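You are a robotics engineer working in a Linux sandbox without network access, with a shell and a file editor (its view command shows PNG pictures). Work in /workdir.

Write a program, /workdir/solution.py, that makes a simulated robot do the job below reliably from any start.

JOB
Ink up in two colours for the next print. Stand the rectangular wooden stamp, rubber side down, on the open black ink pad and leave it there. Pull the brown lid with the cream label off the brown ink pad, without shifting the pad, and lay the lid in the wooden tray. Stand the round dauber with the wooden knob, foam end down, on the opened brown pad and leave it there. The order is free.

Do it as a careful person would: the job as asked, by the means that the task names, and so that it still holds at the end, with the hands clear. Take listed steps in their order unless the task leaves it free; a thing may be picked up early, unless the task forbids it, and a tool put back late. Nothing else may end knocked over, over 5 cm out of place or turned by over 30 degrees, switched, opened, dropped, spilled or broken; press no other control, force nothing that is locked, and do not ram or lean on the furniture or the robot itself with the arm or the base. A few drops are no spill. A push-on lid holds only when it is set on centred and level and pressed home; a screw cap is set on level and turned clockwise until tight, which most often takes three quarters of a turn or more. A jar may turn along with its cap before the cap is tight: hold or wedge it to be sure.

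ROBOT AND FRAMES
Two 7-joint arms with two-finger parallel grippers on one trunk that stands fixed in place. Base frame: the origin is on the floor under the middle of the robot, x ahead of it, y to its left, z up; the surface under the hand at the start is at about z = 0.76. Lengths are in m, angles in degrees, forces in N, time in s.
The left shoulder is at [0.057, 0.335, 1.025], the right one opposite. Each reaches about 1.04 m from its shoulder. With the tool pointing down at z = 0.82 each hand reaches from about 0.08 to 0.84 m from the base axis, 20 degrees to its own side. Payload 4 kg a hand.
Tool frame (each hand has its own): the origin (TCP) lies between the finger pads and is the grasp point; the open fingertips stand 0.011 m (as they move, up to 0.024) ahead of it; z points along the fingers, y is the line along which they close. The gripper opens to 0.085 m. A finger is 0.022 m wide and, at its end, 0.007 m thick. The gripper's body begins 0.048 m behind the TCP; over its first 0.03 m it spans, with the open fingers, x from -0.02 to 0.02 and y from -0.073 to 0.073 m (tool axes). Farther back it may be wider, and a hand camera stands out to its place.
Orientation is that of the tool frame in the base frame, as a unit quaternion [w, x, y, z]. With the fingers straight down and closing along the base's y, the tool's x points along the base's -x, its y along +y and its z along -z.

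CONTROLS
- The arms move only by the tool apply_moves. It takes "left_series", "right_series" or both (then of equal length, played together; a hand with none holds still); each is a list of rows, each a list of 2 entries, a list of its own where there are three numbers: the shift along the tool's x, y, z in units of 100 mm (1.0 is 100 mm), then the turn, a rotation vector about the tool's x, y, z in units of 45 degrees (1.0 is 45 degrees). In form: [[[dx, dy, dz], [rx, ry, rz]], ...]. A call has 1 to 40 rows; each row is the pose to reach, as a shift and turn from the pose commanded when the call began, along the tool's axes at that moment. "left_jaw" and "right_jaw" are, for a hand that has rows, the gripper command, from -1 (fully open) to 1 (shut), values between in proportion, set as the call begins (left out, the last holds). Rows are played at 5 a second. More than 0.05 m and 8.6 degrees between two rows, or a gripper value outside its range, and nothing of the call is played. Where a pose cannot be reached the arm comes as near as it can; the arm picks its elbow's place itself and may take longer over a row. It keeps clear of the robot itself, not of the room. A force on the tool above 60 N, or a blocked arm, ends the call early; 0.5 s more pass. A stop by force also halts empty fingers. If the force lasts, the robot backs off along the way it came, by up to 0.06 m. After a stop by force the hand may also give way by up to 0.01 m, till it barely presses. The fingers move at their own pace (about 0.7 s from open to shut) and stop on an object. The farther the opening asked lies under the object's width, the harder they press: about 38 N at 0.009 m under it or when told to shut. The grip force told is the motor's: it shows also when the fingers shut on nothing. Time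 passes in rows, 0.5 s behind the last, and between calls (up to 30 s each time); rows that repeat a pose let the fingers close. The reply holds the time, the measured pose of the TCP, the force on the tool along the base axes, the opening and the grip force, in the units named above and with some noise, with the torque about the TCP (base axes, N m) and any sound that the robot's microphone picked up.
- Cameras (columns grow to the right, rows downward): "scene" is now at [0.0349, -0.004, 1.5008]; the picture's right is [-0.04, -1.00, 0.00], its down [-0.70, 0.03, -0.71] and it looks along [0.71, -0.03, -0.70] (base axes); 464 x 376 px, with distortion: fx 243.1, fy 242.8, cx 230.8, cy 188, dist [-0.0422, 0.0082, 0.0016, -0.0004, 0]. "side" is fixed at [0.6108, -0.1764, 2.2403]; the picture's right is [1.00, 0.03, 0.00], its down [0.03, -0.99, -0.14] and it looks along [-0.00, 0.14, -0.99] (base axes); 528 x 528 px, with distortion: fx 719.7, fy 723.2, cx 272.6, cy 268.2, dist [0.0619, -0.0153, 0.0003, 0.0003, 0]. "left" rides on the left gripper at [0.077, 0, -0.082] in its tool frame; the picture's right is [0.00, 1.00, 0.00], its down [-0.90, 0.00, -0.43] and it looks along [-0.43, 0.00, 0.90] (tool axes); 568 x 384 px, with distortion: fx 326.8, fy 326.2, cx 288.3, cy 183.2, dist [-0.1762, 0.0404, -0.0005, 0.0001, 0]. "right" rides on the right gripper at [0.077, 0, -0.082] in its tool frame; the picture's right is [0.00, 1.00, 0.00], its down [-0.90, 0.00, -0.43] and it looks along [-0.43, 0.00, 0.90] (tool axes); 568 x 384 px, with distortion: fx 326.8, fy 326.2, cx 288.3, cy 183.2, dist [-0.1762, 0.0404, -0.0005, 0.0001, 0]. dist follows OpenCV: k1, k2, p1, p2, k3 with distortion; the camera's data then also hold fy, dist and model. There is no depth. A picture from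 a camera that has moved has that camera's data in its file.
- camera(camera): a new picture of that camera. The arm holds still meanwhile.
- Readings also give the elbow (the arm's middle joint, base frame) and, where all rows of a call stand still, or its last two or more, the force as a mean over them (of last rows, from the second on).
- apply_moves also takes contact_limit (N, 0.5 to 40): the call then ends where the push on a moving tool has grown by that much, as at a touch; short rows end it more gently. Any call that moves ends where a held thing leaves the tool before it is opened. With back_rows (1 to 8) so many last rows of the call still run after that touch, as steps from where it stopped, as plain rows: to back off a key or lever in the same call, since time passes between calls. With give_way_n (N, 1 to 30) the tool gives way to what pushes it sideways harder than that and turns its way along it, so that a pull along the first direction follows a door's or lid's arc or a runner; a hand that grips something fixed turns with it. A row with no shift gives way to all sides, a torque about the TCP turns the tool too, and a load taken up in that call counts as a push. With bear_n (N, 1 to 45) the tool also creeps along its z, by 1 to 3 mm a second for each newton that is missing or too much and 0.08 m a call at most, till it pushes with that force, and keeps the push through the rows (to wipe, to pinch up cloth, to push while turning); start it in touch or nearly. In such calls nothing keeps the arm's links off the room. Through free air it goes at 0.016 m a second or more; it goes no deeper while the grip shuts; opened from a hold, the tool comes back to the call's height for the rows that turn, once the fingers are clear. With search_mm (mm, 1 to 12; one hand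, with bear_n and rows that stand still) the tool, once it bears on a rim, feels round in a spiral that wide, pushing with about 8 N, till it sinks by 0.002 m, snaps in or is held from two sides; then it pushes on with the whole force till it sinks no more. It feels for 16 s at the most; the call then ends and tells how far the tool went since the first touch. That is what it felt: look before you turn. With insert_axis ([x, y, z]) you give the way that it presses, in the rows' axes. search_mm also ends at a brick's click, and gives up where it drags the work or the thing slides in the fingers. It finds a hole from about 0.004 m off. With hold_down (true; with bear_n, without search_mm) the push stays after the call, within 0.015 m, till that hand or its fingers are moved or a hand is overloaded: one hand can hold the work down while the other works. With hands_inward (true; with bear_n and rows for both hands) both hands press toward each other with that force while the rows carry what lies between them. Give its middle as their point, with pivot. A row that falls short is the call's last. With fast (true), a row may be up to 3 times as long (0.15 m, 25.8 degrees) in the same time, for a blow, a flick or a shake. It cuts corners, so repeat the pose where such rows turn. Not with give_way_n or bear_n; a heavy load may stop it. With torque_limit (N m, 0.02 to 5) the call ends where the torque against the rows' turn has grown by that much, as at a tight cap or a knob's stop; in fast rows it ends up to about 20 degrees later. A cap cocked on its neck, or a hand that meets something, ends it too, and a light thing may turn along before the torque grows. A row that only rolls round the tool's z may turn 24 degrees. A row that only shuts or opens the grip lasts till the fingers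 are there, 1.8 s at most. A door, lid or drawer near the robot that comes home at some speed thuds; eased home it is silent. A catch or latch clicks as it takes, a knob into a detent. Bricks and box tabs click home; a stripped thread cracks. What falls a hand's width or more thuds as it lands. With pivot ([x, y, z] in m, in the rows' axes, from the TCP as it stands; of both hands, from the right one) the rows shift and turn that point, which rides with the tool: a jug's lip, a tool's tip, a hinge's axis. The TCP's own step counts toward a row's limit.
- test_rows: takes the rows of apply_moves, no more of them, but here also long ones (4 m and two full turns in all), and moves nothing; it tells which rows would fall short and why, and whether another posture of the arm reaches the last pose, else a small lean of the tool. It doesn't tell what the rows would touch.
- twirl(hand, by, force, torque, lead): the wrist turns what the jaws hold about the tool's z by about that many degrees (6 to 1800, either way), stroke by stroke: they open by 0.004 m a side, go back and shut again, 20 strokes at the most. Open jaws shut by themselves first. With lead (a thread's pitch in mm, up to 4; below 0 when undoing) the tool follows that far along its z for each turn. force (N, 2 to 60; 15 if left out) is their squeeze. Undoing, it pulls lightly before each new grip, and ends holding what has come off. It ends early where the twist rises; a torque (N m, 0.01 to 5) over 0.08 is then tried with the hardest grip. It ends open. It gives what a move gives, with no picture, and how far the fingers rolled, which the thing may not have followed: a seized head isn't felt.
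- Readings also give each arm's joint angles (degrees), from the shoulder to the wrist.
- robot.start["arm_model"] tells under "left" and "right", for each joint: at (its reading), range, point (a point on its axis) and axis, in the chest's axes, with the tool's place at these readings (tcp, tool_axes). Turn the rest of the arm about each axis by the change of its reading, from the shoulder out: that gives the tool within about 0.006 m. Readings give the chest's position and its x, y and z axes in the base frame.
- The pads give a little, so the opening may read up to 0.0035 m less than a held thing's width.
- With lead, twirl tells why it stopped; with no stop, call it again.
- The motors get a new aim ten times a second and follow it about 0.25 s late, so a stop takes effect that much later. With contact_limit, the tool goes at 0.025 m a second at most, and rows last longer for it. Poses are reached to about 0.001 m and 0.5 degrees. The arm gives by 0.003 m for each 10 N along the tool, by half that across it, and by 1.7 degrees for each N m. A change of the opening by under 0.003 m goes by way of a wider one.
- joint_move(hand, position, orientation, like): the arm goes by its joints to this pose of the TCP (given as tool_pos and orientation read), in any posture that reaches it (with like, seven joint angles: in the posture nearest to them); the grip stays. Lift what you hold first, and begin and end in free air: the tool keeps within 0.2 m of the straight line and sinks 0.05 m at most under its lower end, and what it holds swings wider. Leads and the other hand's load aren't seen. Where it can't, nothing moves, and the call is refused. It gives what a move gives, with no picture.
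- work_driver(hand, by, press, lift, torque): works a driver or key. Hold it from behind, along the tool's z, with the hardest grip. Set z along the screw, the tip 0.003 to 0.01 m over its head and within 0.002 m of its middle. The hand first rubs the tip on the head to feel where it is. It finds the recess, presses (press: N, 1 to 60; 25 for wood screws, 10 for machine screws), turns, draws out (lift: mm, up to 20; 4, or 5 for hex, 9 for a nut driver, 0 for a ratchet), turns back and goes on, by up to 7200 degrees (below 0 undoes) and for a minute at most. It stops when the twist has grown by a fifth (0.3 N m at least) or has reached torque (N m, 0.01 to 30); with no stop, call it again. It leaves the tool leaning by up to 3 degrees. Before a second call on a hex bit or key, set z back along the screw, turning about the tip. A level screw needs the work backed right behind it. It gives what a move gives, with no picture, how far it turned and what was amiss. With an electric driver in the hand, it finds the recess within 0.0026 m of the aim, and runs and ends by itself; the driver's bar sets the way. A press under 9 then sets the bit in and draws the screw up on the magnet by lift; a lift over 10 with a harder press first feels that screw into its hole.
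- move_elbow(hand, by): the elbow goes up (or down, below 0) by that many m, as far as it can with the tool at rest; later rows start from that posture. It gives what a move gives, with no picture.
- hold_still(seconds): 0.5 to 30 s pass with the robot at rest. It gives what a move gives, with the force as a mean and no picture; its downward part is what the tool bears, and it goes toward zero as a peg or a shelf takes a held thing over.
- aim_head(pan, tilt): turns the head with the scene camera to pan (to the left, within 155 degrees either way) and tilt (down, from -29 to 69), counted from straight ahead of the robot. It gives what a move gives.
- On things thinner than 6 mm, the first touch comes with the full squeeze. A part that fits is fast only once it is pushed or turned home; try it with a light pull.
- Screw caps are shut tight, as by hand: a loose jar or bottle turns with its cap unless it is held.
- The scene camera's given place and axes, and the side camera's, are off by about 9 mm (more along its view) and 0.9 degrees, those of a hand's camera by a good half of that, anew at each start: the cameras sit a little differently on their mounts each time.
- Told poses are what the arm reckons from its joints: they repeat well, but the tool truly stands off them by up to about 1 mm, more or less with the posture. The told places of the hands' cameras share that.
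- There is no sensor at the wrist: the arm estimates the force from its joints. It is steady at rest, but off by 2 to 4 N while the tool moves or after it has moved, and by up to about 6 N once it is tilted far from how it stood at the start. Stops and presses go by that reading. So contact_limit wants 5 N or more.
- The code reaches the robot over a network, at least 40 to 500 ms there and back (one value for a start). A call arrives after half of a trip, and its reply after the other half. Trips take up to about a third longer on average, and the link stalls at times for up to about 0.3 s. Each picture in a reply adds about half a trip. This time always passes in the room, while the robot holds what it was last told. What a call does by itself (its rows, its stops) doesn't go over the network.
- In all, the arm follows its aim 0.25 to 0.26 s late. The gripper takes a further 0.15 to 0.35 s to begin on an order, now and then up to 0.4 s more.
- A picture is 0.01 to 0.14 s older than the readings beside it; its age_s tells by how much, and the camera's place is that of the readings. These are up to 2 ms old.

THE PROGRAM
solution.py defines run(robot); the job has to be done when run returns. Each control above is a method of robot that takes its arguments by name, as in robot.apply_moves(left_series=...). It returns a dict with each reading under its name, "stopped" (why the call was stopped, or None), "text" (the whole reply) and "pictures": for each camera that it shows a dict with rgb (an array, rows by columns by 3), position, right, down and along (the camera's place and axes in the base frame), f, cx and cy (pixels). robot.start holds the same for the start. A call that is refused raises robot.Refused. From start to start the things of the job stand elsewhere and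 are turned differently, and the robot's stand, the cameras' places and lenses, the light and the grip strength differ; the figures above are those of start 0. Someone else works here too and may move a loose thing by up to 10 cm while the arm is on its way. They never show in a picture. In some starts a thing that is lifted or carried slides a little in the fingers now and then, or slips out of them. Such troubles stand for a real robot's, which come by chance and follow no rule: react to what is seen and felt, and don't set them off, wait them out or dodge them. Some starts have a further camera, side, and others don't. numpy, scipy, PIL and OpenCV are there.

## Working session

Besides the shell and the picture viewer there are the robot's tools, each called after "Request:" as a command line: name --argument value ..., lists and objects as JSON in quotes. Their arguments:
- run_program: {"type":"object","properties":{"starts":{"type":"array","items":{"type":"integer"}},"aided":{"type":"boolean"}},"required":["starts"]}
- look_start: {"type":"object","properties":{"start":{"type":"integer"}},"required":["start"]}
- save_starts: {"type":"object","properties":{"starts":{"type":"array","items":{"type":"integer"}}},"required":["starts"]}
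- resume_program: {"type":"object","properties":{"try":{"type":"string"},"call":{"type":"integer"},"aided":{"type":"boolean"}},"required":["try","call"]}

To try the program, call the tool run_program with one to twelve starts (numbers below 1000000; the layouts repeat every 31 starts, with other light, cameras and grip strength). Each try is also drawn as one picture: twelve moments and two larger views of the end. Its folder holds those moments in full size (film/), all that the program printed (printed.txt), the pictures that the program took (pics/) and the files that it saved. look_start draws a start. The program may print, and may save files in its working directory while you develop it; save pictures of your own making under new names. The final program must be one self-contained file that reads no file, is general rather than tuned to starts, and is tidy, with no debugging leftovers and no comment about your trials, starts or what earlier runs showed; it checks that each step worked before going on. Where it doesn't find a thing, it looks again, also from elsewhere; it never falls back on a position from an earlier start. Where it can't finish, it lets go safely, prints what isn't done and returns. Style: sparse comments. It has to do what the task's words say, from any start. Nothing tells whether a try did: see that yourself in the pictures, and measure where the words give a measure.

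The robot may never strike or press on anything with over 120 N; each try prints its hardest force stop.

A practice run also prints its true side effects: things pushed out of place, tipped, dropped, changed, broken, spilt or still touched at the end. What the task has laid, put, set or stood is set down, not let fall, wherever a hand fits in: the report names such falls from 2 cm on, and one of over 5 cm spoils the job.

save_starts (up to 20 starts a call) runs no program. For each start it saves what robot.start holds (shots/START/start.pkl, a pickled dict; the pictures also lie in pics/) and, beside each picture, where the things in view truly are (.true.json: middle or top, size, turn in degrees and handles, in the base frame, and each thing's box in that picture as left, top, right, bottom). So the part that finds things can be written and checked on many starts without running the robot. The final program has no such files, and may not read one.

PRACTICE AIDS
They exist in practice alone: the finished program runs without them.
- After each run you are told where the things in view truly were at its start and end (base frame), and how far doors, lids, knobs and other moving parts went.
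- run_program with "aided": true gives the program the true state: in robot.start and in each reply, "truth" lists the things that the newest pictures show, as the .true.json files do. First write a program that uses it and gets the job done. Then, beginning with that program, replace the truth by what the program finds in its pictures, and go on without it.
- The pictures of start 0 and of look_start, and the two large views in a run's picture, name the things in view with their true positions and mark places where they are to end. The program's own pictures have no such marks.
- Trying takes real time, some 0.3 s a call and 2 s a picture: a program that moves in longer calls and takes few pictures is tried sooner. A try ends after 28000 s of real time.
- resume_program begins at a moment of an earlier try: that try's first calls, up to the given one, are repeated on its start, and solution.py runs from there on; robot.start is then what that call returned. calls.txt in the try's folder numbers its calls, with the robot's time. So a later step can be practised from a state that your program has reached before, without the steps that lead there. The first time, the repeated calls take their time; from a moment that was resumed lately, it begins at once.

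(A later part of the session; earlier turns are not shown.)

```bash
cd /workdir/dev && cat mk.sh && wc -l vis.py act.py && cat act.py
```

```text
#!/bin/sh
cd /workdir/dev && cat vis.py act.py > sol.py && cat sol.py hooks.py $1 > ../solution.py && python3 -c "import ast;ast.parse(open('../solution.py').read())"
  479 vis.py
  822 act.py
 1301 total


# ---------------------------------------------------------------- one arm

OPEN = 0.085
TRAVEL_HEIGHT = 0.9
EASY_POSTURE = [0, 35, -15, 95, 0, 20, 0]


class Trouble(Exception):
    pass


class Missing(Trouble):
    pass


def angle_between(a, b):
    return float(np.degrees(Rotation.from_matrix(a.R.T @ b.R).magnitude()))


def above(pose, height):
    """The tool pose drawn up, square to the line along which the fingers close."""
    way = UP - pose.R[:, 1] * pose.R[2, 1]
    return pose + way * height / way[2]


def at_least(pose, z):
    return pose + UP * max(0, z - pose.p[2])


class Arm:
    def __init__(self, robot, readings, side):
        self.robot, self.readings, self.side = robot, readings, side
        self.sign = 1 if side == 'left' else -1
        self.shoulder = np.array([0.057, 0.335 * self.sign, 1.025])
        self.rest = Pose((0.48, 0.42 * self.sign, 1.02), hand_axes(0, 20))
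        self.mount, self.gains = np.zeros(6), None
        self.load = None

    @property
    def pose(self):
        w, x, y, z = self.readings[self.side + '_orientation']
        return Pose(self.readings[self.side + '_tool_pos'], Rotation.from_quat([x, y, z, w]).as_matrix())

    @property
    def width(self):
        return self.readings[self.side + '_width']

    @property
    def squeeze(self):
        return self.readings[self.side + '_grasp_force']

    def bearing(self, point):
        return float(np.degrees(np.arctan2(point[1] - self.shoulder[1], point[0] - self.shoulder[0])))

    def strain(self, pose, reach=0.712):
        """How awkward a tool pose is; infinite where the arm can't take it."""
        wrist = pose.p - 0.3095 * pose.R[:, 2]
        twist = wrap(pose.yaw - self.bearing(pose.p))
        inward = -pose.R[:, 2] @ spin(self.bearing(wrist))[:, 0]
        at_trunk = wrist[0] < 0.16 and abs(wrist[1]) < 0.25
        in_reach = 0.27 < distance(wrist, self.shoulder) < reach
        if at_trunk or not in_reach or abs(twist) > 160 or inward > 0.7 or pose.R[2, 2] > -0.4:
            return np.inf
        return (twist / 90) ** 2 + max(0, -self.sign * pose.p[1]) * 4 + max(0, inward - 0.25) * 8

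    def viewpoint(self, point, span, swing=0, tilt=25, sight=(0, -0.12)):
        """A tool pose whose camera has the point at that distance, on the given line of sight."""
        ray = np.array([-0.43, 0, 0.903]) + sight[0] * np.array([0, 1, 0]) + sight[1] * np.array([-0.903, 0, -0.43])
        ahead = np.array([0.077, 0, -0.082]) + span * ray / np.linalg.norm(ray)
        for share in (1, 0.5, 0):
            for t in sorted(range(-10, 61, 5), key=lambda t: abs(t - tilt)):
                axes = hand_axes(self.bearing(point) + swing * share, t)
                pose = at_least(Pose(point - axes @ ahead, axes), DESK + 0.115)
                if self.strain(pose) < np.inf:
                    return pose
        raise Trouble('a place to look from is out of reach')

    def play(self, rows, width=None, **options):
        if width is not None:
            options[self.side + '_jaw'] = float(np.clip(1 - 2 * width / OPEN, -1, 1))
        self.readings.update(self.robot.apply_moves(**{self.side + '_series': rows}, **options))
        self.readings['sounds'] += re.findall(r'\b(pop|snap)\b', self.readings['text'])
        return self.readings['stopped']

    def set_width(self, width):
        self.play(self.rows([self.pose] * 4), width)

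    def rows(self, path):
        steps = [self.pose.inverse() @ pose for pose in path]
        return [[(s.p * 10).tolist(), (Rotation.from_matrix(s.R).as_rotvec(degrees=True) / 45).tolist()] for s in steps]

    def press_down(self, force):
        self.play(self.rows([self.pose] * 6), bear_n=force, hold_down=True, insert_axis=(-self.pose.R[2]).tolist())

    def path(self, stops, step, twist_step):
        path = [self.pose]
        for stop in stops:
            last = path[-1]
            twist = Rotation.from_matrix(last.R.T @ stop.R).as_rotvec()
            count = int(max(distance(last.p, stop.p) / step, angle_between(last, stop) / twist_step)) + 1
            path += [Pose(last.p + (stop.p - last.p) * k / count, last.R @ turn(twist * k / count))
                     for k in range(1, count + 1)]
        return path[1:]

    def reaches(self, *stops):
        """Asks whether the arm can go through the poses on straight lines."""
        with suppress(self.robot.Refused):
            reply = self.robot.test_rows(**{self.side + '_series': self.rows(self.path(stops, 0.15, 25))})
            return 'fall short' not in reply['text']
        return False

    def move(self, *stops, step=0.04, width=None, **options):
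        """Goes through the poses on straight lines; tells why it stopped early, if it did."""
        path = self.path(stops + stops[-1:], step, 7)
        for start in range(0, len(path), 40):
            if self.play(self.rows(path[start:start + 40]), width, **options):
                return self.readings['stopped']
        return None

    def is_at(self, pose, slack=0.004):
        return distance(self.pose.p, pose.p) < slack and angle_between(self.pose, pose) < 3

    def swing(self, pose):
        """Goes to a pose in free air by the joints, into a relaxed posture."""
        x, y, z, w = Rotation.from_matrix(pose.R).as_quat().tolist()
        try:
            self.readings.update(self.robot.joint_move(hand=self.side, position=pose.p.tolist(),
                                                       orientation=[w, x, y, z], like=EASY_POSTURE))
        except self.robot.Refused:
            self.move(pose)

    def route(self, goal):
        """Stops on the way over everything on the desk to a pose."""
        here = self.pose
        stops = [at_least(here, TRAVEL_HEIGHT), at_least(goal, TRAVEL_HEIGHT), goal]
        if abs(wrap(here.yaw - self.bearing(here.p)) - wrap(goal.yaw - self.bearing(goal.p))) > 120:
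            middle = (stops[0].p + stops[1].p) / 2
            stops.insert(1, Pose(middle, hand_axes(self.bearing(middle), 25)))
        return stops

    def travel(self, goal, width=OPEN):
        if self.move(*self.route(goal), width=width):
            raise Trouble('the arm was stopped on its way')
        if not self.is_at(goal):
            self.move(at_least(self.pose, TRAVEL_HEIGHT + 0.03))
            self.swing(at_least(goal, TRAVEL_HEIGHT + 0.03))
            if self.move(goal) or not self.is_at(goal, 0.01):
                raise Trouble('the arm did not reach its place')

    def park(self):
        if not self.is_at(self.rest, 0.02):
            self.travel(self.rest)
        joints = np.abs(self.readings[self.side + '_joint angles'])
        if joints[2] > 100 or joints[4] > 100 or joints[6] > 120:
            self.swing(self.rest)

    def lower(self, goal, step=0.005, force=7):
        """Goes gently toward a pose; tells whether a touch stopped the tool."""
        return bool(self.move(goal, step=step, contact_limit=force))

    def look(self):
        picture = self.robot.camera(camera=self.side)['pictures'][self.side]
        if self.gains is None:
            self.gains = grey_gains(picture)
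        return View(picture, self.mount, self.gains, self.pose, self.width)


# ---------------------------------------------------------------- the job

GOES_ON = {'stamp': 'black pad', 'lid': 'tray', 'dauber': 'brown pad'}
HIDDEN_BY = {'black pad': ['stamp'], 'tray': ['lid'], 'brown pad': ['lid', 'dauber']}
BED = {'black pad': (0.038, 0.027, 0.017), 'brown pad': (0.038, 0.027, 0.017), 'tray': (0.094, 0.064, 0.0045)}
STATIONS = [(0.54, 0.2, 0.4), (0.79, 0.12, 0.28), (0.76, 0.38, 0.33), (0.48, 0.45, 0.33), (0.66, 0.02, 0.28),
            (0.42, 0.1, 0.3), (0.88, 0.2, 0.28), (0.62, 0.3, 0.26)]  # x, y to the hand's own side, distance
ATTEMPTS = 8
UNDONE = {'stamp': 'the stamp is not standing on the black pad',
          'lid': 'the brown lid is not lying in the tray',
          'dauber': 'the dauber is not standing on the brown pad'}

Grip = namedtuple('Grip', 'pose width opening cost')  # pose: the tool in the thing's frame
Load = namedtuple('Load', 'name held width origin')  # held: the thing in the tool's frame
Plan = namedtuple('Plan', 'cost arm grip goal')


def grips(name, pose):
    if name == 'dauber' and pose.lean > 45:
        flat = lying(np.array([-0.057, 0, 0.013]), UP * 0.017)
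        ways = [(hand_axes(yaw + skew, tilt), abs(skew) / 10) for skew in (0, -30, 30)
                for yaw, tilt in ((0, 60), (0, 50), (0, 40), (0, 0), (180, 0), (180, -30), (180, 30))]
        return [Grip(flat.inverse() @ Pose(flat.apply(KNOB) - axes @ (-0.005 * axes[2, 0], 0, 0.0155), axes),
                     0.025, 0.05, cost) for axes, cost in ways]
    if name == 'dauber':
        return [Grip(Pose(UP * (0.042 + tip_drop(0.025, tilt) * 0.9), hand_axes(yaw, tilt)), 0.025, 0.055,
                     abs(tilt) / 30)
                for yaw in range(0, 360, 15) for tilt in range(-20, 41, 10)]
    if name == 'tray':
        walls = [(spin(yaw), 0.067 if yaw % 180 == 0 else 0.097) for yaw in range(0, 360, 90)]
        return [Grip(Pose(axes @ (0, side * half, 0.033), axes @ hand_axes(0, 0)), 0.006, 0.03, 0)
                for axes, half in walls for side in (-1, 1)]
    if name == 'lid':
        return [Grip(Pose(UP * (height + tip_drop(0.068, tilt)), hand_axes(yaw, tilt)), 0.068, opening,
                     abs(tilt) / 30 + (opening < 0.08) + 2 * (height > 0.003))
                for yaw, tilt, opening, height in product((0, 180), range(-20, 51, 10), (0.082, 0.076), (0.0022, 0.006))]
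    sides = [(90, 0.065, OPEN, 0), (-90, 0.065, OPEN, 0), (0, 0.033, 0.055, 1), (180, 0.033, 0.055, 1)]
    # The fingertips stay well above the paper under the stamp, which they would pinch up.
    return [Grip(Pose(UP * (0.011 + tip_drop(width, tilt)), hand_axes(yaw, tilt)), width, opening,
                 cost + abs(tilt - 15) / 30)
            for yaw, width, opening, cost in sides for tilt in range(-10, 61, 5)]


@lru_cache
def hand_points(width):
    return np.concatenate([box_points(low, high, 0.006 if k < 4 else 0.015)
                           for k, (low, high) in enumerate(hand_boxes(width))])


def crowding(gap):
    return np.inf if gap < -0.003 else (max(0, 0.012 - gap) / 0.006) ** 2


def cheapest(options):
    return min(options, key=lambda option: option[0])


def ranked(options):
    return sorted((option for option in options if option[0] < np.inf), key=lambda option: option[0])


def least_cost(options):
    return next(iter(options), [np.inf])[0]


def hop(start, goal):
    """Roughly the way that a held thing is carried."""
    return at_least(start, goal.p[2] + 0.02), goal + UP * 0.02, goal


class Job:
    def __init__(self, robot):
        self.robot = robot
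        self.readings = dict(robot.start, sounds=[])
        self.arms = [Arm(robot, self.readings, side) for side in ('left', 'right')]
        self.things = {}
        self.done = set()
        self.attempts = dict.fromkeys(GOES_ON, 0)
        self.opened = self.made_room = False
        self.hold_force = 12

    def other(self, arm):
        return self.arms[arm is self.arms[0]]

    def nearer_arm(self, point):
        return min(self.arms, key=lambda a: distance(a.shoulder, point) - 0.05 * (not a.is_at(a.rest, 0.02)))

    # ---- seeing

    def lies_over(self, point, name, margin=0.004):
        return name in self.things and box_distance(self.things[name].local(point)[:2], BED[name][:2]) < margin

    def surface(self, point):
        """The height of what is known to lie under a point."""
        return max([DESK] + [self.things[name].p[2] + BED[name][2] for name in BED if self.lies_over(point, name)])

    def on_surface(self, point, height=0.0):
        return np.append(point[:2], self.surface(point) + height)

    def resting(self, name, pose):
        """Where a thing that is let go at a pose comes to rest."""
        if name == 'dauber' and pose.lean > 45:
            return lying(self.on_surface(pose.apply(KNOB), 0.013), self.on_surface(pose.p, 0.017))
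        foot = np.append(pose.p[:2], DESK) if name == 'tray' else self.on_surface(pose.p)
        return Pose(foot, spin(0 if name == 'dauber' else pose.yaw))

    def measure(self, view, name, pose):
        pose, score = refine(view, name, pose)
        if name == 'dauber' and abs(self.resting(name, pose).p[2] - pose.p[2]) > 0.003:
            return refine(view, name, self.resting(name, pose))
        return pose, score

    def postures(self, view, name, guess):
        if name != 'dauber':
            return [guess]
        wood, middle = feature('wood', view.rgb), guess.p + UP * 0.035
        sight = (middle - view.eye.p) / (middle[2] - view.eye.p[2])
        upright = Pose(middle + sight * (self.surface(middle) - DESK))
        middle = middle + sight * (self.surface(middle) - DESK - 0.02)
        halves = [spin(yaw)[:, 0] * 0.03 for yaw in range(0, 360, 20)]
        toppled = [self.resting(name, lying(middle + half, middle - half)) for half in halves]
        return [self.resting(name, upright), max(toppled, key=lambda pose: silhouette_match(view, wood, pose))]

    def spot(self, view, name, radius=0.14):
        """Updates a thing's pose from a picture, first where it was, then within radius; tells if it was seen."""
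        view = view.without(body(n, self.things[n]) for n in HIDDEN_BY.get(name, []) if n in self.things)
        known = self.things.get(name)
        best, best_score = None, 0.76 if name == 'dauber' else 0.69
        if known is not None:
            pose, score = self.measure(view, name, known)
            least_score, slack = (0.65, 0.005) if name == 'dauber' else (0.5, 0.009)
            if score > least_score and distance(pose.p, known.p) < 0.015:
                only_confirms = score < 0.8 and distance(pose.p, known.p) < slack
                best, best_score = known if only_confirms else pose, max(best_score, score + 0.1)
        if best_score < 0.9:
            axis, foot = view.eye.R[:, 2], SHAPES[name].foot
            middle = view.eye.p + axis * (foot - view.eye.p[2]) / axis[2] if known is None else known.p
            for guess in guesses(view, name, np.append(middle[:2], foot), radius, 5):
                for start in self.postures(view, name, guess):
                    pose, score = self.measure(view, name, start)
                    if score > best_score and DESK - 0.012 < pose.p[2] < DESK + 0.04:
                        best, best_score = pose, score
                if best_score > 0.9:
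                    break
        if best is not None:
            self.things[name] = best
        return best is not None

    def look_at(self, point, span, arm=None, **how):
        arm = arm or self.nearer_arm(point)
        self.other(arm).park()
        arm.travel(arm.viewpoint(np.asarray(point), span, **how))
< truncated lines 328-520 >
...w=None):
        """Makes sure that the thing is still held; with a picture, measures how it sits in the fingers."""
        name, held, width, _ = arm.load
        self.things[name] = arm.pose @ held
        if arm.width < width - 0.008:
            self.things[name] = self.resting(name, self.things[name])
            arm.load = None
            raise Trouble(f'the {name} slipped out of the fingers')
        if view is None:
            return True
        pose, score = fit_held(view, name, arm.pose, held)
        if score > 0.5:
            self.things[name] = pose
            arm.load = arm.load._replace(held=arm.pose.inverse() @ pose)
        return score > 0.5

    def carry(self, arm, goal):
        """Takes the held thing, a little above all that lies on the way, to a place over the goal."""
        name, held = arm.load[:2]
        way = np.linspace((arm.pose @ held).p, (goal @ held).p, 30)
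        tops = [body(other, pose)[:, 2].max() for other, pose in self.things.items() if other != name and
                box_distance(pose.local(way)[:, :2], np.array(SHAPES[other].size[:2]) / 2).min() < 0.075]
        height = max(tops + [DESK + 0.022]) + 0.014
        start, end = (pose + UP * (height - body(name, pose @ held)[:, 2].min()) for pose in (arm.pose, goal))
        stopped = arm.move(at_least(arm.pose, max(start.p[2], end.p[2])), step=0.012) or arm.move(end, step=0.022)
        self.check_load(arm)
        if stopped or not arm.is_at(end, 0.008):
            raise Trouble(f'the hand was held up while carrying the {name}')

    def aim(self, arm, targets):
        """The tool pose that sets the held thing at a target, as it now sits in the fingers."""
        name, held, width, _ = arm.load
        for lean in (0, 0.06, -0.06, 0.12, -0.12):
            eased = Pose(np.zeros(3), turn([0, lean, 0])) @ held
            for _, goal in self.placements(arm, name, targets, eased, arm.pose, min(OPEN, width + 0.012), 0.728):
                if arm.reaches(*hop(arm.pose, goal)):
                    return goal
        raise Trouble(f'the {name} cannot be set down as it is held')

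    def set_down(self, arm, targets):
        """Lowers the held thing till it rests and lets go; if it rests at another height, keeps hold of it."""
        self.carry(arm, self.aim(arm, targets))
        self.check_load(arm, arm.look())
        goal = self.aim(arm, targets)
        self.carry(arm, goal)
        touched = arm.lower(goal + UP * 0.007) or arm.lower(goal - UP * 0.012, step=0.002)
        self.check_load(arm)
        if not touched or abs(arm.pose.p[2] - goal.p[2]) > (0.006 if arm.load.name == 'lid' else 0.009):
            return False
        self.let_go(arm)
        return True

    def let_go(self, arm):
        name, held, width, _ = arm.load
        self.things[name] = self.resting(name, arm.pose @ held)
        arm.load = None
        arm.set_width(min(OPEN, width + (0.012 if name == 'lid' else 0.025)))
        arm.move(above(arm.pose, 0.05), step=0.015)

    def target_is_there(self, arm, by_touch):
        """Looks past the held thing at what it goes on; tells whether that stands where it was."""
        onto = GOES_ON[arm.load.name]
        goal, before = self.aim(arm, self.targets(arm.load.name)), self.things[onto]
        ahead, slope = spin(goal.yaw)[:, 0], goal.R[2, 0] / -goal.R[2, 2]
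        far_edge = np.abs(ahead @ before.R)[:2] @ BED[onto][:2]
        lookout = goal + ahead * (far_edge - 0.055 if onto == 'tray' else -0.045 - 0.04 * slope)
        if slope < -0.45 or not arm.reaches(*hop(arm.pose, lookout), goal):
            return True  # It can't be seen with this grip; the touch will tell.
        self.carry(arm, lookout)
        view = arm.look()
        self.check_load(arm, view)
        if self.spot(view, onto):
            return distance(before.p, self.things[onto].p) < 0.02
        arm.move(arm.pose + UP * 0.1 - ahead * 0.03 * slope, step=0.02)
        self.check_load(arm)
        if not self.spot(arm.look(), onto, 0.2) and not by_touch:
            raise Trouble(f'the {onto} is not where it was')
        return distance(before.p, self.things[onto].p) < 0.005

    def deliver(self, arm):
        name = arm.load.name
        by_touch = name == 'lid' or self.attempts[name] > 0  # The load may hide what it goes on.
        for _ in range(4):
            if self.target_is_there(arm, by_touch) and self.set_down(arm, self.targets(name)):
                return
            by_touch = False
        raise Trouble(f'the {name} found no rest on the {GOES_ON[name]}')

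    def shift(self, name, targets):
        """Moves a thing to another place on the desk; the tray is slid."""
        plan = self.best_grip(name, targets)
        if plan is None:
            raise Trouble(f'there is no way to move the {name}')
        arm, grip = plan
        self.take(arm, name, grip)
        if name == 'tray':
            arm.lower(arm.pose + (targets[0].p - self.things[name].p), force=15)
            self.let_go(arm)
        elif not self.set_down(arm, targets):
            raise Trouble(f'the {name} found no rest on the desk')

    def make_room(self):
        """Moves the tray or the dauber a little aside if it crowds the brown pad; tells whether it did."""
        pad, options = self.closed_pad(), [(self.best_opening()[0] - 2.5, None, None)]
        for name in {'tray', 'dauber'} & set(self.things):
            thing = self.things[name]
            away = pad.R[:, 1] * np.sign(pad.local(thing.p)[1])
            self.things[name] = thing + away * (0.025 if name == 'tray' else 0.05)
            options.append((self.best_opening()[0], name, self.things[name]))
            self.things[name] = thing
        _, name, target = cheapest(options)
        if name is None or self.made_room:
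            return False
        self.locate(name)
        self.shift(name, [target])
        self.made_room = True
        return True

    def hold_pad(self, holder, grip):
        """Grips the brown pad's base from one end; gives the way to back off."""
        goal = self.closed_pad() @ grip.pose
        back = -spin(goal.yaw)[:, 0]
        holder.move(at_least(holder.pose, TRAVEL_HEIGHT + 0.04))
        holder.swing(goal + back * 0.025 + UP * 0.15)
        holder.move(goal + back * 0.02 + UP * 0.06, width=grip.opening)
        before = self.confirm(holder, 'lid')
        self.reach_round(holder, self.closed_pad() @ grip.pose)
        if distance(self.confirm(holder, 'lid').p[:2], before.p[:2]) > 0.005:
            raise Trouble('the brown pad is not centred between the fingers')
        holder.set_width(0.066)
        holder.set_width(0)
        if abs(holder.width - grip.width) > 0.004:
            raise Trouble('the fingers did not close on the brown pad')
        if holder.squeeze > 1.2 * self.hold_force:  # The fingers touch the lid too, and must let it slide.
            holder.set_width(holder.width - 0.009 * self.hold_force / holder.squeeze)
        return back

    def pull_lid(self):
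        """One hand keeps the pad's base on the desk while the other pulls the lid off; gives that hand."""
        cost, holder, hold, pull = self.best_opening()
        if cost == np.inf:
            raise Trouble('there is no room to hold the brown pad')
        puller = self.other(holder)
        puller.park()
        back = self.hold_pad(holder, hold)
        self.take(puller, 'lid', pull)
        holder.press_down(2 * self.hold_force + 2)
        start = puller.pose
        self.readings['sounds'] = []
        for _ in range(12):
            puller.play(puller.rows([puller.pose + UP * 0.003] * 2))
            if puller.pose.p[2] - start.p[2] > 0.006:
                break
        if self.lid_is_free():
            holder.move(holder.pose + UP * 0.012, step=0.003, width=hold.opening)
            holder.set_width(hold.opening)
        if not self.lid_is_free():
            puller.move(start, step=0.003)
            puller.lower(start - UP * 0.012, step=0.002, force=18)
            self.let_go(puller)
            self.hold_force = min(20, self.hold_force + 4)
            raise Trouble('the lid did not come free')
        self.opened = True
        puller.move(start + UP * 0.03, step=0.008)
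        holder.move(holder.pose + back * 0.05 + UP * 0.03, holder.pose + back * 0.05 + UP * 0.15, step=0.03)
        self.check_load(puller)
        return puller

    def lid_is_free(self):
        """The lid pops as it comes off, and snaps if it goes home again."""
        return self.readings['sounds'][-1:] == ['pop']

    def lid_is_on(self):
        lid = self.things['lid']
        seated = lid.lean < 6 and abs(lid.p[2] - SHAPES['lid'].foot) < 0.0035 and not self.lies_over(lid.p, 'tray')
        return seated or not self.opened

    def place(self, name):
        onto, thing = GOES_ON[name], self.things[name]
        if not self.lies_over(thing.p, onto, 0.03):
            self.locate(onto)
        if name == 'lid' and self.lid_is_on():
            if not self.make_room():
                self.deliver(self.pull_lid())
            return
        plan = self.best_grip(name, self.targets(name))
        if plan:
            arm, grip = plan
            self.take(arm, name, grip)
            self.deliver(arm)
        elif name == 'dauber' and thing.lean > 45:
            self.shift(name, self.handier_places(thing))
        elif name == 'lid':
            self.drag_lid(self.way_out(thing))
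        else:
            raise Trouble(f'there is no way to take the {name} to the {onto}')

    def handier_places(self, dauber):
        """Poses near a toppled dauber, clear of other things, from which it can be stood on the pad."""
        places, middle = [], dauber.apply(KNOB / 2)
        for x, y, yaw in product((0, -0.05), (0, -0.06, 0.06), range(0, 360, 45)):
            centre, half = middle + (x, y, 0), spin(yaw)[:, 0] * 0.03
            place = self.things['dauber'] = self.resting('dauber', lying(centre + half, centre - half))
            if self.clearance(body('dauber', place) + UP * 0.002, ['dauber']) > 0.01:
                places.append((least_cost(self.plans('dauber', self.targets('dauber'))) + 20 * np.hypot(x, y), place))
        self.things['dauber'] = dauber
        return [place for _, place in ranked(places)[:8]]

    def way_out(self, lid):
        """The shift, never uphill, that takes a hemmed-in lid to where the fingers fit round it."""
        size, options = np.array(SHAPES['lid'].size), []
        points = box_points(-size / 2, size / 2, 0.01) + UP * (size[2] / 2 + 0.002)
        for yaw, length in product(range(0, 360, 30), (0.02, 0.04, 0.06, 0.09)):
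            way = spin(yaw)[:, 0] * length
            place = self.things['lid'] = self.resting('lid', lid + way)
            swept = np.concatenate([place.apply(points), place.apply(points) - way / 3])
            if way @ lid.R[:, 2] > -0.05 * length and self.clearance(swept, ['lid']) > 0.0025:
                options.append((least_cost(self.plans('lid', self.targets('lid'))) + 60 * length, way))
        self.things['lid'] = lid
        if not ranked(options):
            raise Trouble('there is no room to take the lid')
        return cheapest(options)[1]

    def drag_lid(self, way):
        """Slides the lid under the shut fingertips."""
        top = self.things['lid'].apply(UP * SHAPES['lid'].size[2])
        arm = self.nearer_arm(top)
        touch = Pose(top + UP * fingertip(0), hand_axes(arm.bearing(top), 0))
        self.other(arm).park()
        arm.travel(touch + UP * 0.02, 0)
        if not arm.lower(touch - UP * 0.01, step=0.002, force=5):
            raise Trouble('the lid is no longer under the hand')
        arm.move(arm.pose + way, step=0.003, bear_n=5)
        arm.move(arm.pose + UP * 0.03, step=0.01)
        self.things['lid'] = self.resting('lid', self.things['lid'] + way)

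    def is_placed(self, name):
        onto, view = GOES_ON[name], self.locate(name)
        if self.lies_over(self.things[name].p, onto, 0.03):
            self.spot(view, onto, 0.05)
        elif onto not in self.things:
            return False
        thing = self.things[onto].inverse() @ self.things[name]
        foot = np.split(body(name, thing), 2)[0]
        within = (np.abs(foot[:, :2]) < np.array(BED[onto][:2]) + 0.002).all()
        return within and thing.lean < 8 and abs(thing.p[2] - BED[onto][2]) < 0.006

    def put_back(self, arm):
        name, held, _, origin = arm.load
        with suppress(Trouble):
            self.carry(arm, origin @ held.inverse())
        if arm.load:
            drop = body(name, arm.pose @ held)[:, 2].min() - DESK + 0.015
            arm.lower(arm.pose - UP * drop, step=0.003, force=18 if name == 'lid' else 7)
            self.let_go(arm)

    def withdraw(self):
        """Puts back whatever is held, and takes both hands away."""
        for arm in self.arms:
            if arm.load:
                self.put_back(arm)
        for arm in sorted(self.arms, key=lambda a: a.pose.R[2, 2]):
            if arm.pose.p[2] < TRAVEL_HEIGHT - 0.02:
                arm.set_width(min(OPEN, arm.width + 0.012))
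                clear = above(arm.pose, 0.04)
                arm.move(clear, at_least(clear, TRAVEL_HEIGHT + 0.03), step=0.02)
            if arm.pose.R[2, 2] > -0.75:
                arm.swing(arm.rest)
            arm.park()

    def see_to(self, name):
        """Looks whether a step is done and works at it till it is, or till the attempts are used up."""
        self.done.discard(name)
        while True:
            try:
                if self.is_placed(name):
                    self.done.add(name)
                if name in self.done or self.attempts[name] >= ATTEMPTS:
                    return
                self.place(name)
            except (Trouble, self.robot.Refused) as trouble:
                print(f'{name}: {trouble}')
                if isinstance(trouble, Missing):  # A search of the whole desk counts as three attempts.
                    self.attempts[name] += 2
            self.withdraw()
            self.attempts[name] += 1
            if self.attempts[name] > ATTEMPTS:
                return

    def work(self):
        """Goes through the steps again and again till one round finds nothing left to do."""
        self.prepare()
        before = None
        while before != self.attempts:
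            before = dict(self.attempts)
            for name in GOES_ON:
                if self.attempts[name] <= ATTEMPTS and (name != 'dauber' or 'lid' in self.done):
                    self.see_to(name)


def run(robot):
    job = Job(robot)
    for stage in (job.work, job.withdraw):
        try:
            stage()
        except Exception as trouble:  # Whatever stopped the work, the hands still let go and withdraw.
            print(f'Stopped: {trouble}')
    undone = [text for name, text in UNDONE.items() if name not in job.done]
    print('Not done: ' + '; '.join(undone) if undone else 'All three steps are done.')
```

```bash
cd /workdir/dev && sed -n 326,523p act.py
```

```text
        span = (0.3 if name == 'tray' else 0.2) + farther
        view = self.look_at(before.apply(UP * SHAPES[name].size[2] * 0.6), span, **how)
        if not self.spot(view, name, 0.14 + farther):
            return None
        if farther or distance(before.p, self.things[name].p) > 0.04:
            span = 0.3 if name == 'tray' else 0.2
            view = self.look_at(self.things[name].apply(UP * SHAPES[name].size[2] * 0.6), span)
            return view if self.spot(view, name, 0.06) else None
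        return view

    def stations(self):
        for (x, y, span), arm in product(STATIONS, self.arms):
            point = (x, y * arm.sign, DESK)
            yield self.look_at(point, span, arm, swing=-arm.bearing(point))

    def locate(self, name):
        """Looks at a thing from close by, searching the desk if need be; gives the picture."""
        if name in self.things:
            view = self.look_close(name) or self.look_close(name, 0.1, swing=30, tilt=15)
            if view:
                return view
        for far_view in self.stations():
            self.things.pop(name, None)
            view = self.spot(far_view, name, 0.33) and self.look_close(name)
            if view:
                return view
        self.things.pop(name, None)
        raise Missing(f'the {name} was not found')

    def calibrate(self, arm):
        """Works out how the hand's camera sits on its mount, from four pictures of the lid's label."""
        scale = np.array([0.003, 0.003, 0.006, 0.006, 0.006, 0.006, 0.02, 0.02, 0.1])
        lid, sightings = self.things['lid'], []
        for span, swing, tilt, sight in ((0.28, 0, 28, (0.35, -0.12)), (0.19, 70, 20, (0, -0.12)),
                                         (0.19, -60, 20, (0, -0.12)), (0.17, 0, 12, (-0.25, -0.15))):
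            view = self.look_at(lid.apply(UP * 0.013), span, arm, swing=swing * arm.sign, tilt=tilt, sight=sight)
            if not self.spot(view, 'lid', 0.06):
                return False
            sightings.append(trace(view, 'lid', self.things['lid'], 0.002))
        lid = Pose(np.append(lid.p[:2], SHAPES['lid'].foot), spin(self.things['lid'].yaw))

        def lid_for(x):
            ahead, aside, yaw = (x * scale)[6:]
            return lid.nudged(np.array([ahead, aside, 0, 0, 0, yaw]))

        def errors(x):
            for sighting in sightings:
                sighting.view.remount((x * scale)[:6])
            return np.concatenate([misfit(s, 'lid', lid_for(x)) for s in sightings] + [0.7 * x[:6]])
        result = least_squares(errors, np.zeros(9), loss='soft_l1')
        if np.percentile(np.abs(result.fun), 90) > 1.5 or np.abs(result.x[:6]).max() > 5:
            return False
        arm.mount = (result.x * scale)[:6]
        self.things['lid'] = lid_for(result.x)
        return True

    def closed_pad(self):
        """The brown pad's pose while its lid is on."""
        lid = self.things['lid']
        self.things['brown pad'] = Pose(np.append(lid.p[:2], DESK), spin(lid.yaw))
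        return self.things['brown pad']

    def prepare(self):
        for arm in self.arms:
            arm.move(at_least(arm.pose, TRAVEL_HEIGHT + 0.05))
            arm.swing(arm.rest)
        for arm in self.arms:
            if not arm.is_at(arm.rest, 0.02):
                arm.swing(arm.rest)
            arm.look()
        self.locate('lid')
        for arm in self.arms:
            for _ in range(3):
                if self.calibrate(arm):
                    break
                self.locate('lid')
        self.closed_pad()
        for view in self.stations():
            if all([name in self.things or self.spot(view, name, 0.33) for name in SHAPES]):
                break

    # ---- planning

    def clearance(self, points, ignore):
        """The least distance from points to the known things; very negative under the desk top."""
        gaps = [1.0 if points[:, 2].min() > DESK else -1.0]
        for name, pose in self.things.items():
            if name not in ignore:
                size = np.array(SHAPES[name].size)
                q = pose.local(points) - UP * size[2] / 2
                side = box_distance(q[:, :2], size[:2] / 2, size[0] / 2 if name == 'dauber' else 0.004)
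                if name == 'tray':
                    wall = np.abs(side + 0.003) - 0.003
                    side = np.minimum(wall, 4 * wall)  # A point in the thin wall is never deep in it.
                over = np.abs(q[:, 2]) - size[2] / 2
                gaps.append(box_distance(np.column_stack([side, over]) + 1, (1, 1)).min())
        return min(gaps)

    def cost(self, arm, pose, opening, ignore, reach=0.712):
        strain = arm.strain(pose, reach)
        if strain == np.inf:
            return strain
        return strain + crowding(self.clearance(pose.apply(hand_points(opening)), ignore))

    def targets(self, name):
        onto = GOES_ON[name]
        yaws = range(0, 360, {'stamp': 180, 'lid': 90, 'dauber': 15}[name])
        return [self.things[onto] @ Pose(UP * BED[onto][2], spin(yaw)) for yaw in yaws]

    def placements(self, arm, name, targets, held, start, opening, reach=0.712):
        """Costs and tool poses for setting a held thing down at one of the targets, the cheapest first."""
        goals = [target @ held.inverse() for target in targets]
        return ranked((self.cost(arm, goal, opening, [name], reach) + (angle_between(start, goal) / 120) ** 4, goal)
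                      for goal in goals)

    def plans(self, name, targets):
        """Ways to take a thing to one of the targets, the cheapest first."""
        thing, waiting = self.things[name], []
        picks = ranked((grip.cost + self.cost(arm, thing @ grip.pose, grip.opening, [name]), arm, grip)
                       for arm in self.arms for grip in grips(name, thing))
        for cost, arm, grip in picks:
            while waiting and waiting[0].cost <= cost:
                yield waiting.pop(0)
            places = self.placements(arm, name, targets, grip.pose.inverse(), thing @ grip.pose, grip.opening)
            waiting = ranked(waiting + [Plan(cost + more, arm, grip, goal) for more, goal in places[:12:2]])
        yield from waiting

    def best_grip(self, name, targets):
        """The hand and the grip of the cheapest plan that the arm says it can follow, if there is one."""
        for _, arm, grip, goal in islice(self.plans(name, targets), 60):
            pick = self.things[name] @ grip.pose
            self.other(arm).park()
            if arm.reaches(*arm.route(above(pick, 0.055)), pick, *hop(pick, goal)):
                return arm, grip
        return None

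    def best_opening(self):
        """The cost, the hand that holds the brown pad's base, its grip, and the other hand's grip on the lid."""
        pad, lid = self.closed_pad(), self.things['lid']

        def grip(arm, thing, pose):
            cost, opening = cheapest((self.cost(arm, thing @ pose, opening, ['lid', 'brown pad']) + extra, opening)
                                     for opening, extra in ((0.079, 0), (0.075, 1)))
            return Grip(pose, 0.068, opening, cost)
        options = []
        for holder, yaw, back, tilt in product(self.arms, (0, 180), (0.025, 0.031, 0.037, 0.018, 0.012), (60, 50, 40)):
            puller, facing = self.other(holder), Pose(np.zeros(3), spin(yaw))
            # The two grips lie side by side, or the pull would tip the pad.
            hold = grip(holder, pad, facing @ Pose((-back, 0, 0.0013 + tip_drop(0.067, tilt)), hand_axes(0, tilt)))
            pull = grip(puller, lid, facing @ Pose((0.034 - back + (60 - tilt) * 0.0003, 0,
                                                    0.0024 + tip_drop(0.067, tilt - 60)), hand_axes(0, tilt - 60)))
            cost = hold.cost + pull.cost + (60 - tilt) / 8 + abs(back - 0.025) * 50
            if cost < np.inf:
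                held, start = pull.pose.inverse(), lid @ pull.pose
                cost += least_cost(self.placements(puller, 'lid', self.targets('lid'), held, start, 0.08))
            options.append((cost, holder, hold, pull))
        return cheapest(options)

    # ---- handling

    def confirm(self, arm, name):
        """Looks again at a thing that the hand is about to take."""
        before = self.things[name]
        if not self.spot(arm.look(), name):
            raise Trouble(f'the {name} is no longer under the hand')
        if distance(before.p, self.things[name].p) > 0.015 or angle_between(before, self.things[name]) > 12:
            raise Trouble(f'the {name} has moved')
        return self.things[name]

    def reach_round(self, arm, goal):
        """Brings the open fingers down round a thing."""
        arm.move(above(goal, 0.035))
        if arm.lower(goal):
            if arm.pose.p[2] - goal.p[2] > 0.003:
                raise Trouble('the fingers met something')
            arm.move(above(arm.pose, 0.002))

    def take(self, arm, name, grip):
        arm.travel(above(self.things[name] @ grip.pose, 0.055), grip.opening)
        self.reach_round(arm, self.confirm(arm, name) @ grip.pose)
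        arm.set_width(0)
        if abs(arm.width - grip.width) > 0.005:
            raise Trouble(f'the fingers did not close on the {name}')
        arm.load = Load(name, arm.pose.inverse() @ self.things[name], arm.width, self.things[name])
        if name != 'tray' and not self.check_load(arm, arm.look()):
            arm.load = None
            raise Trouble(f'the {name} is not between the fingers')

    def check_load(self, arm, view=None):
        """Makes sure that the thing is still held; with a picture, measures how it sits in the fingers."""
        name, held, width, _ = arm.load
        self.things[name] = arm.pose @ held
        if arm.width < width - 0.008:
            self.things[name] = self.resting(name, self.things[name])
            arm.load = None
            raise Trouble(f'the {name} slipped out of the fingers')
        if view is None:
            return True
```

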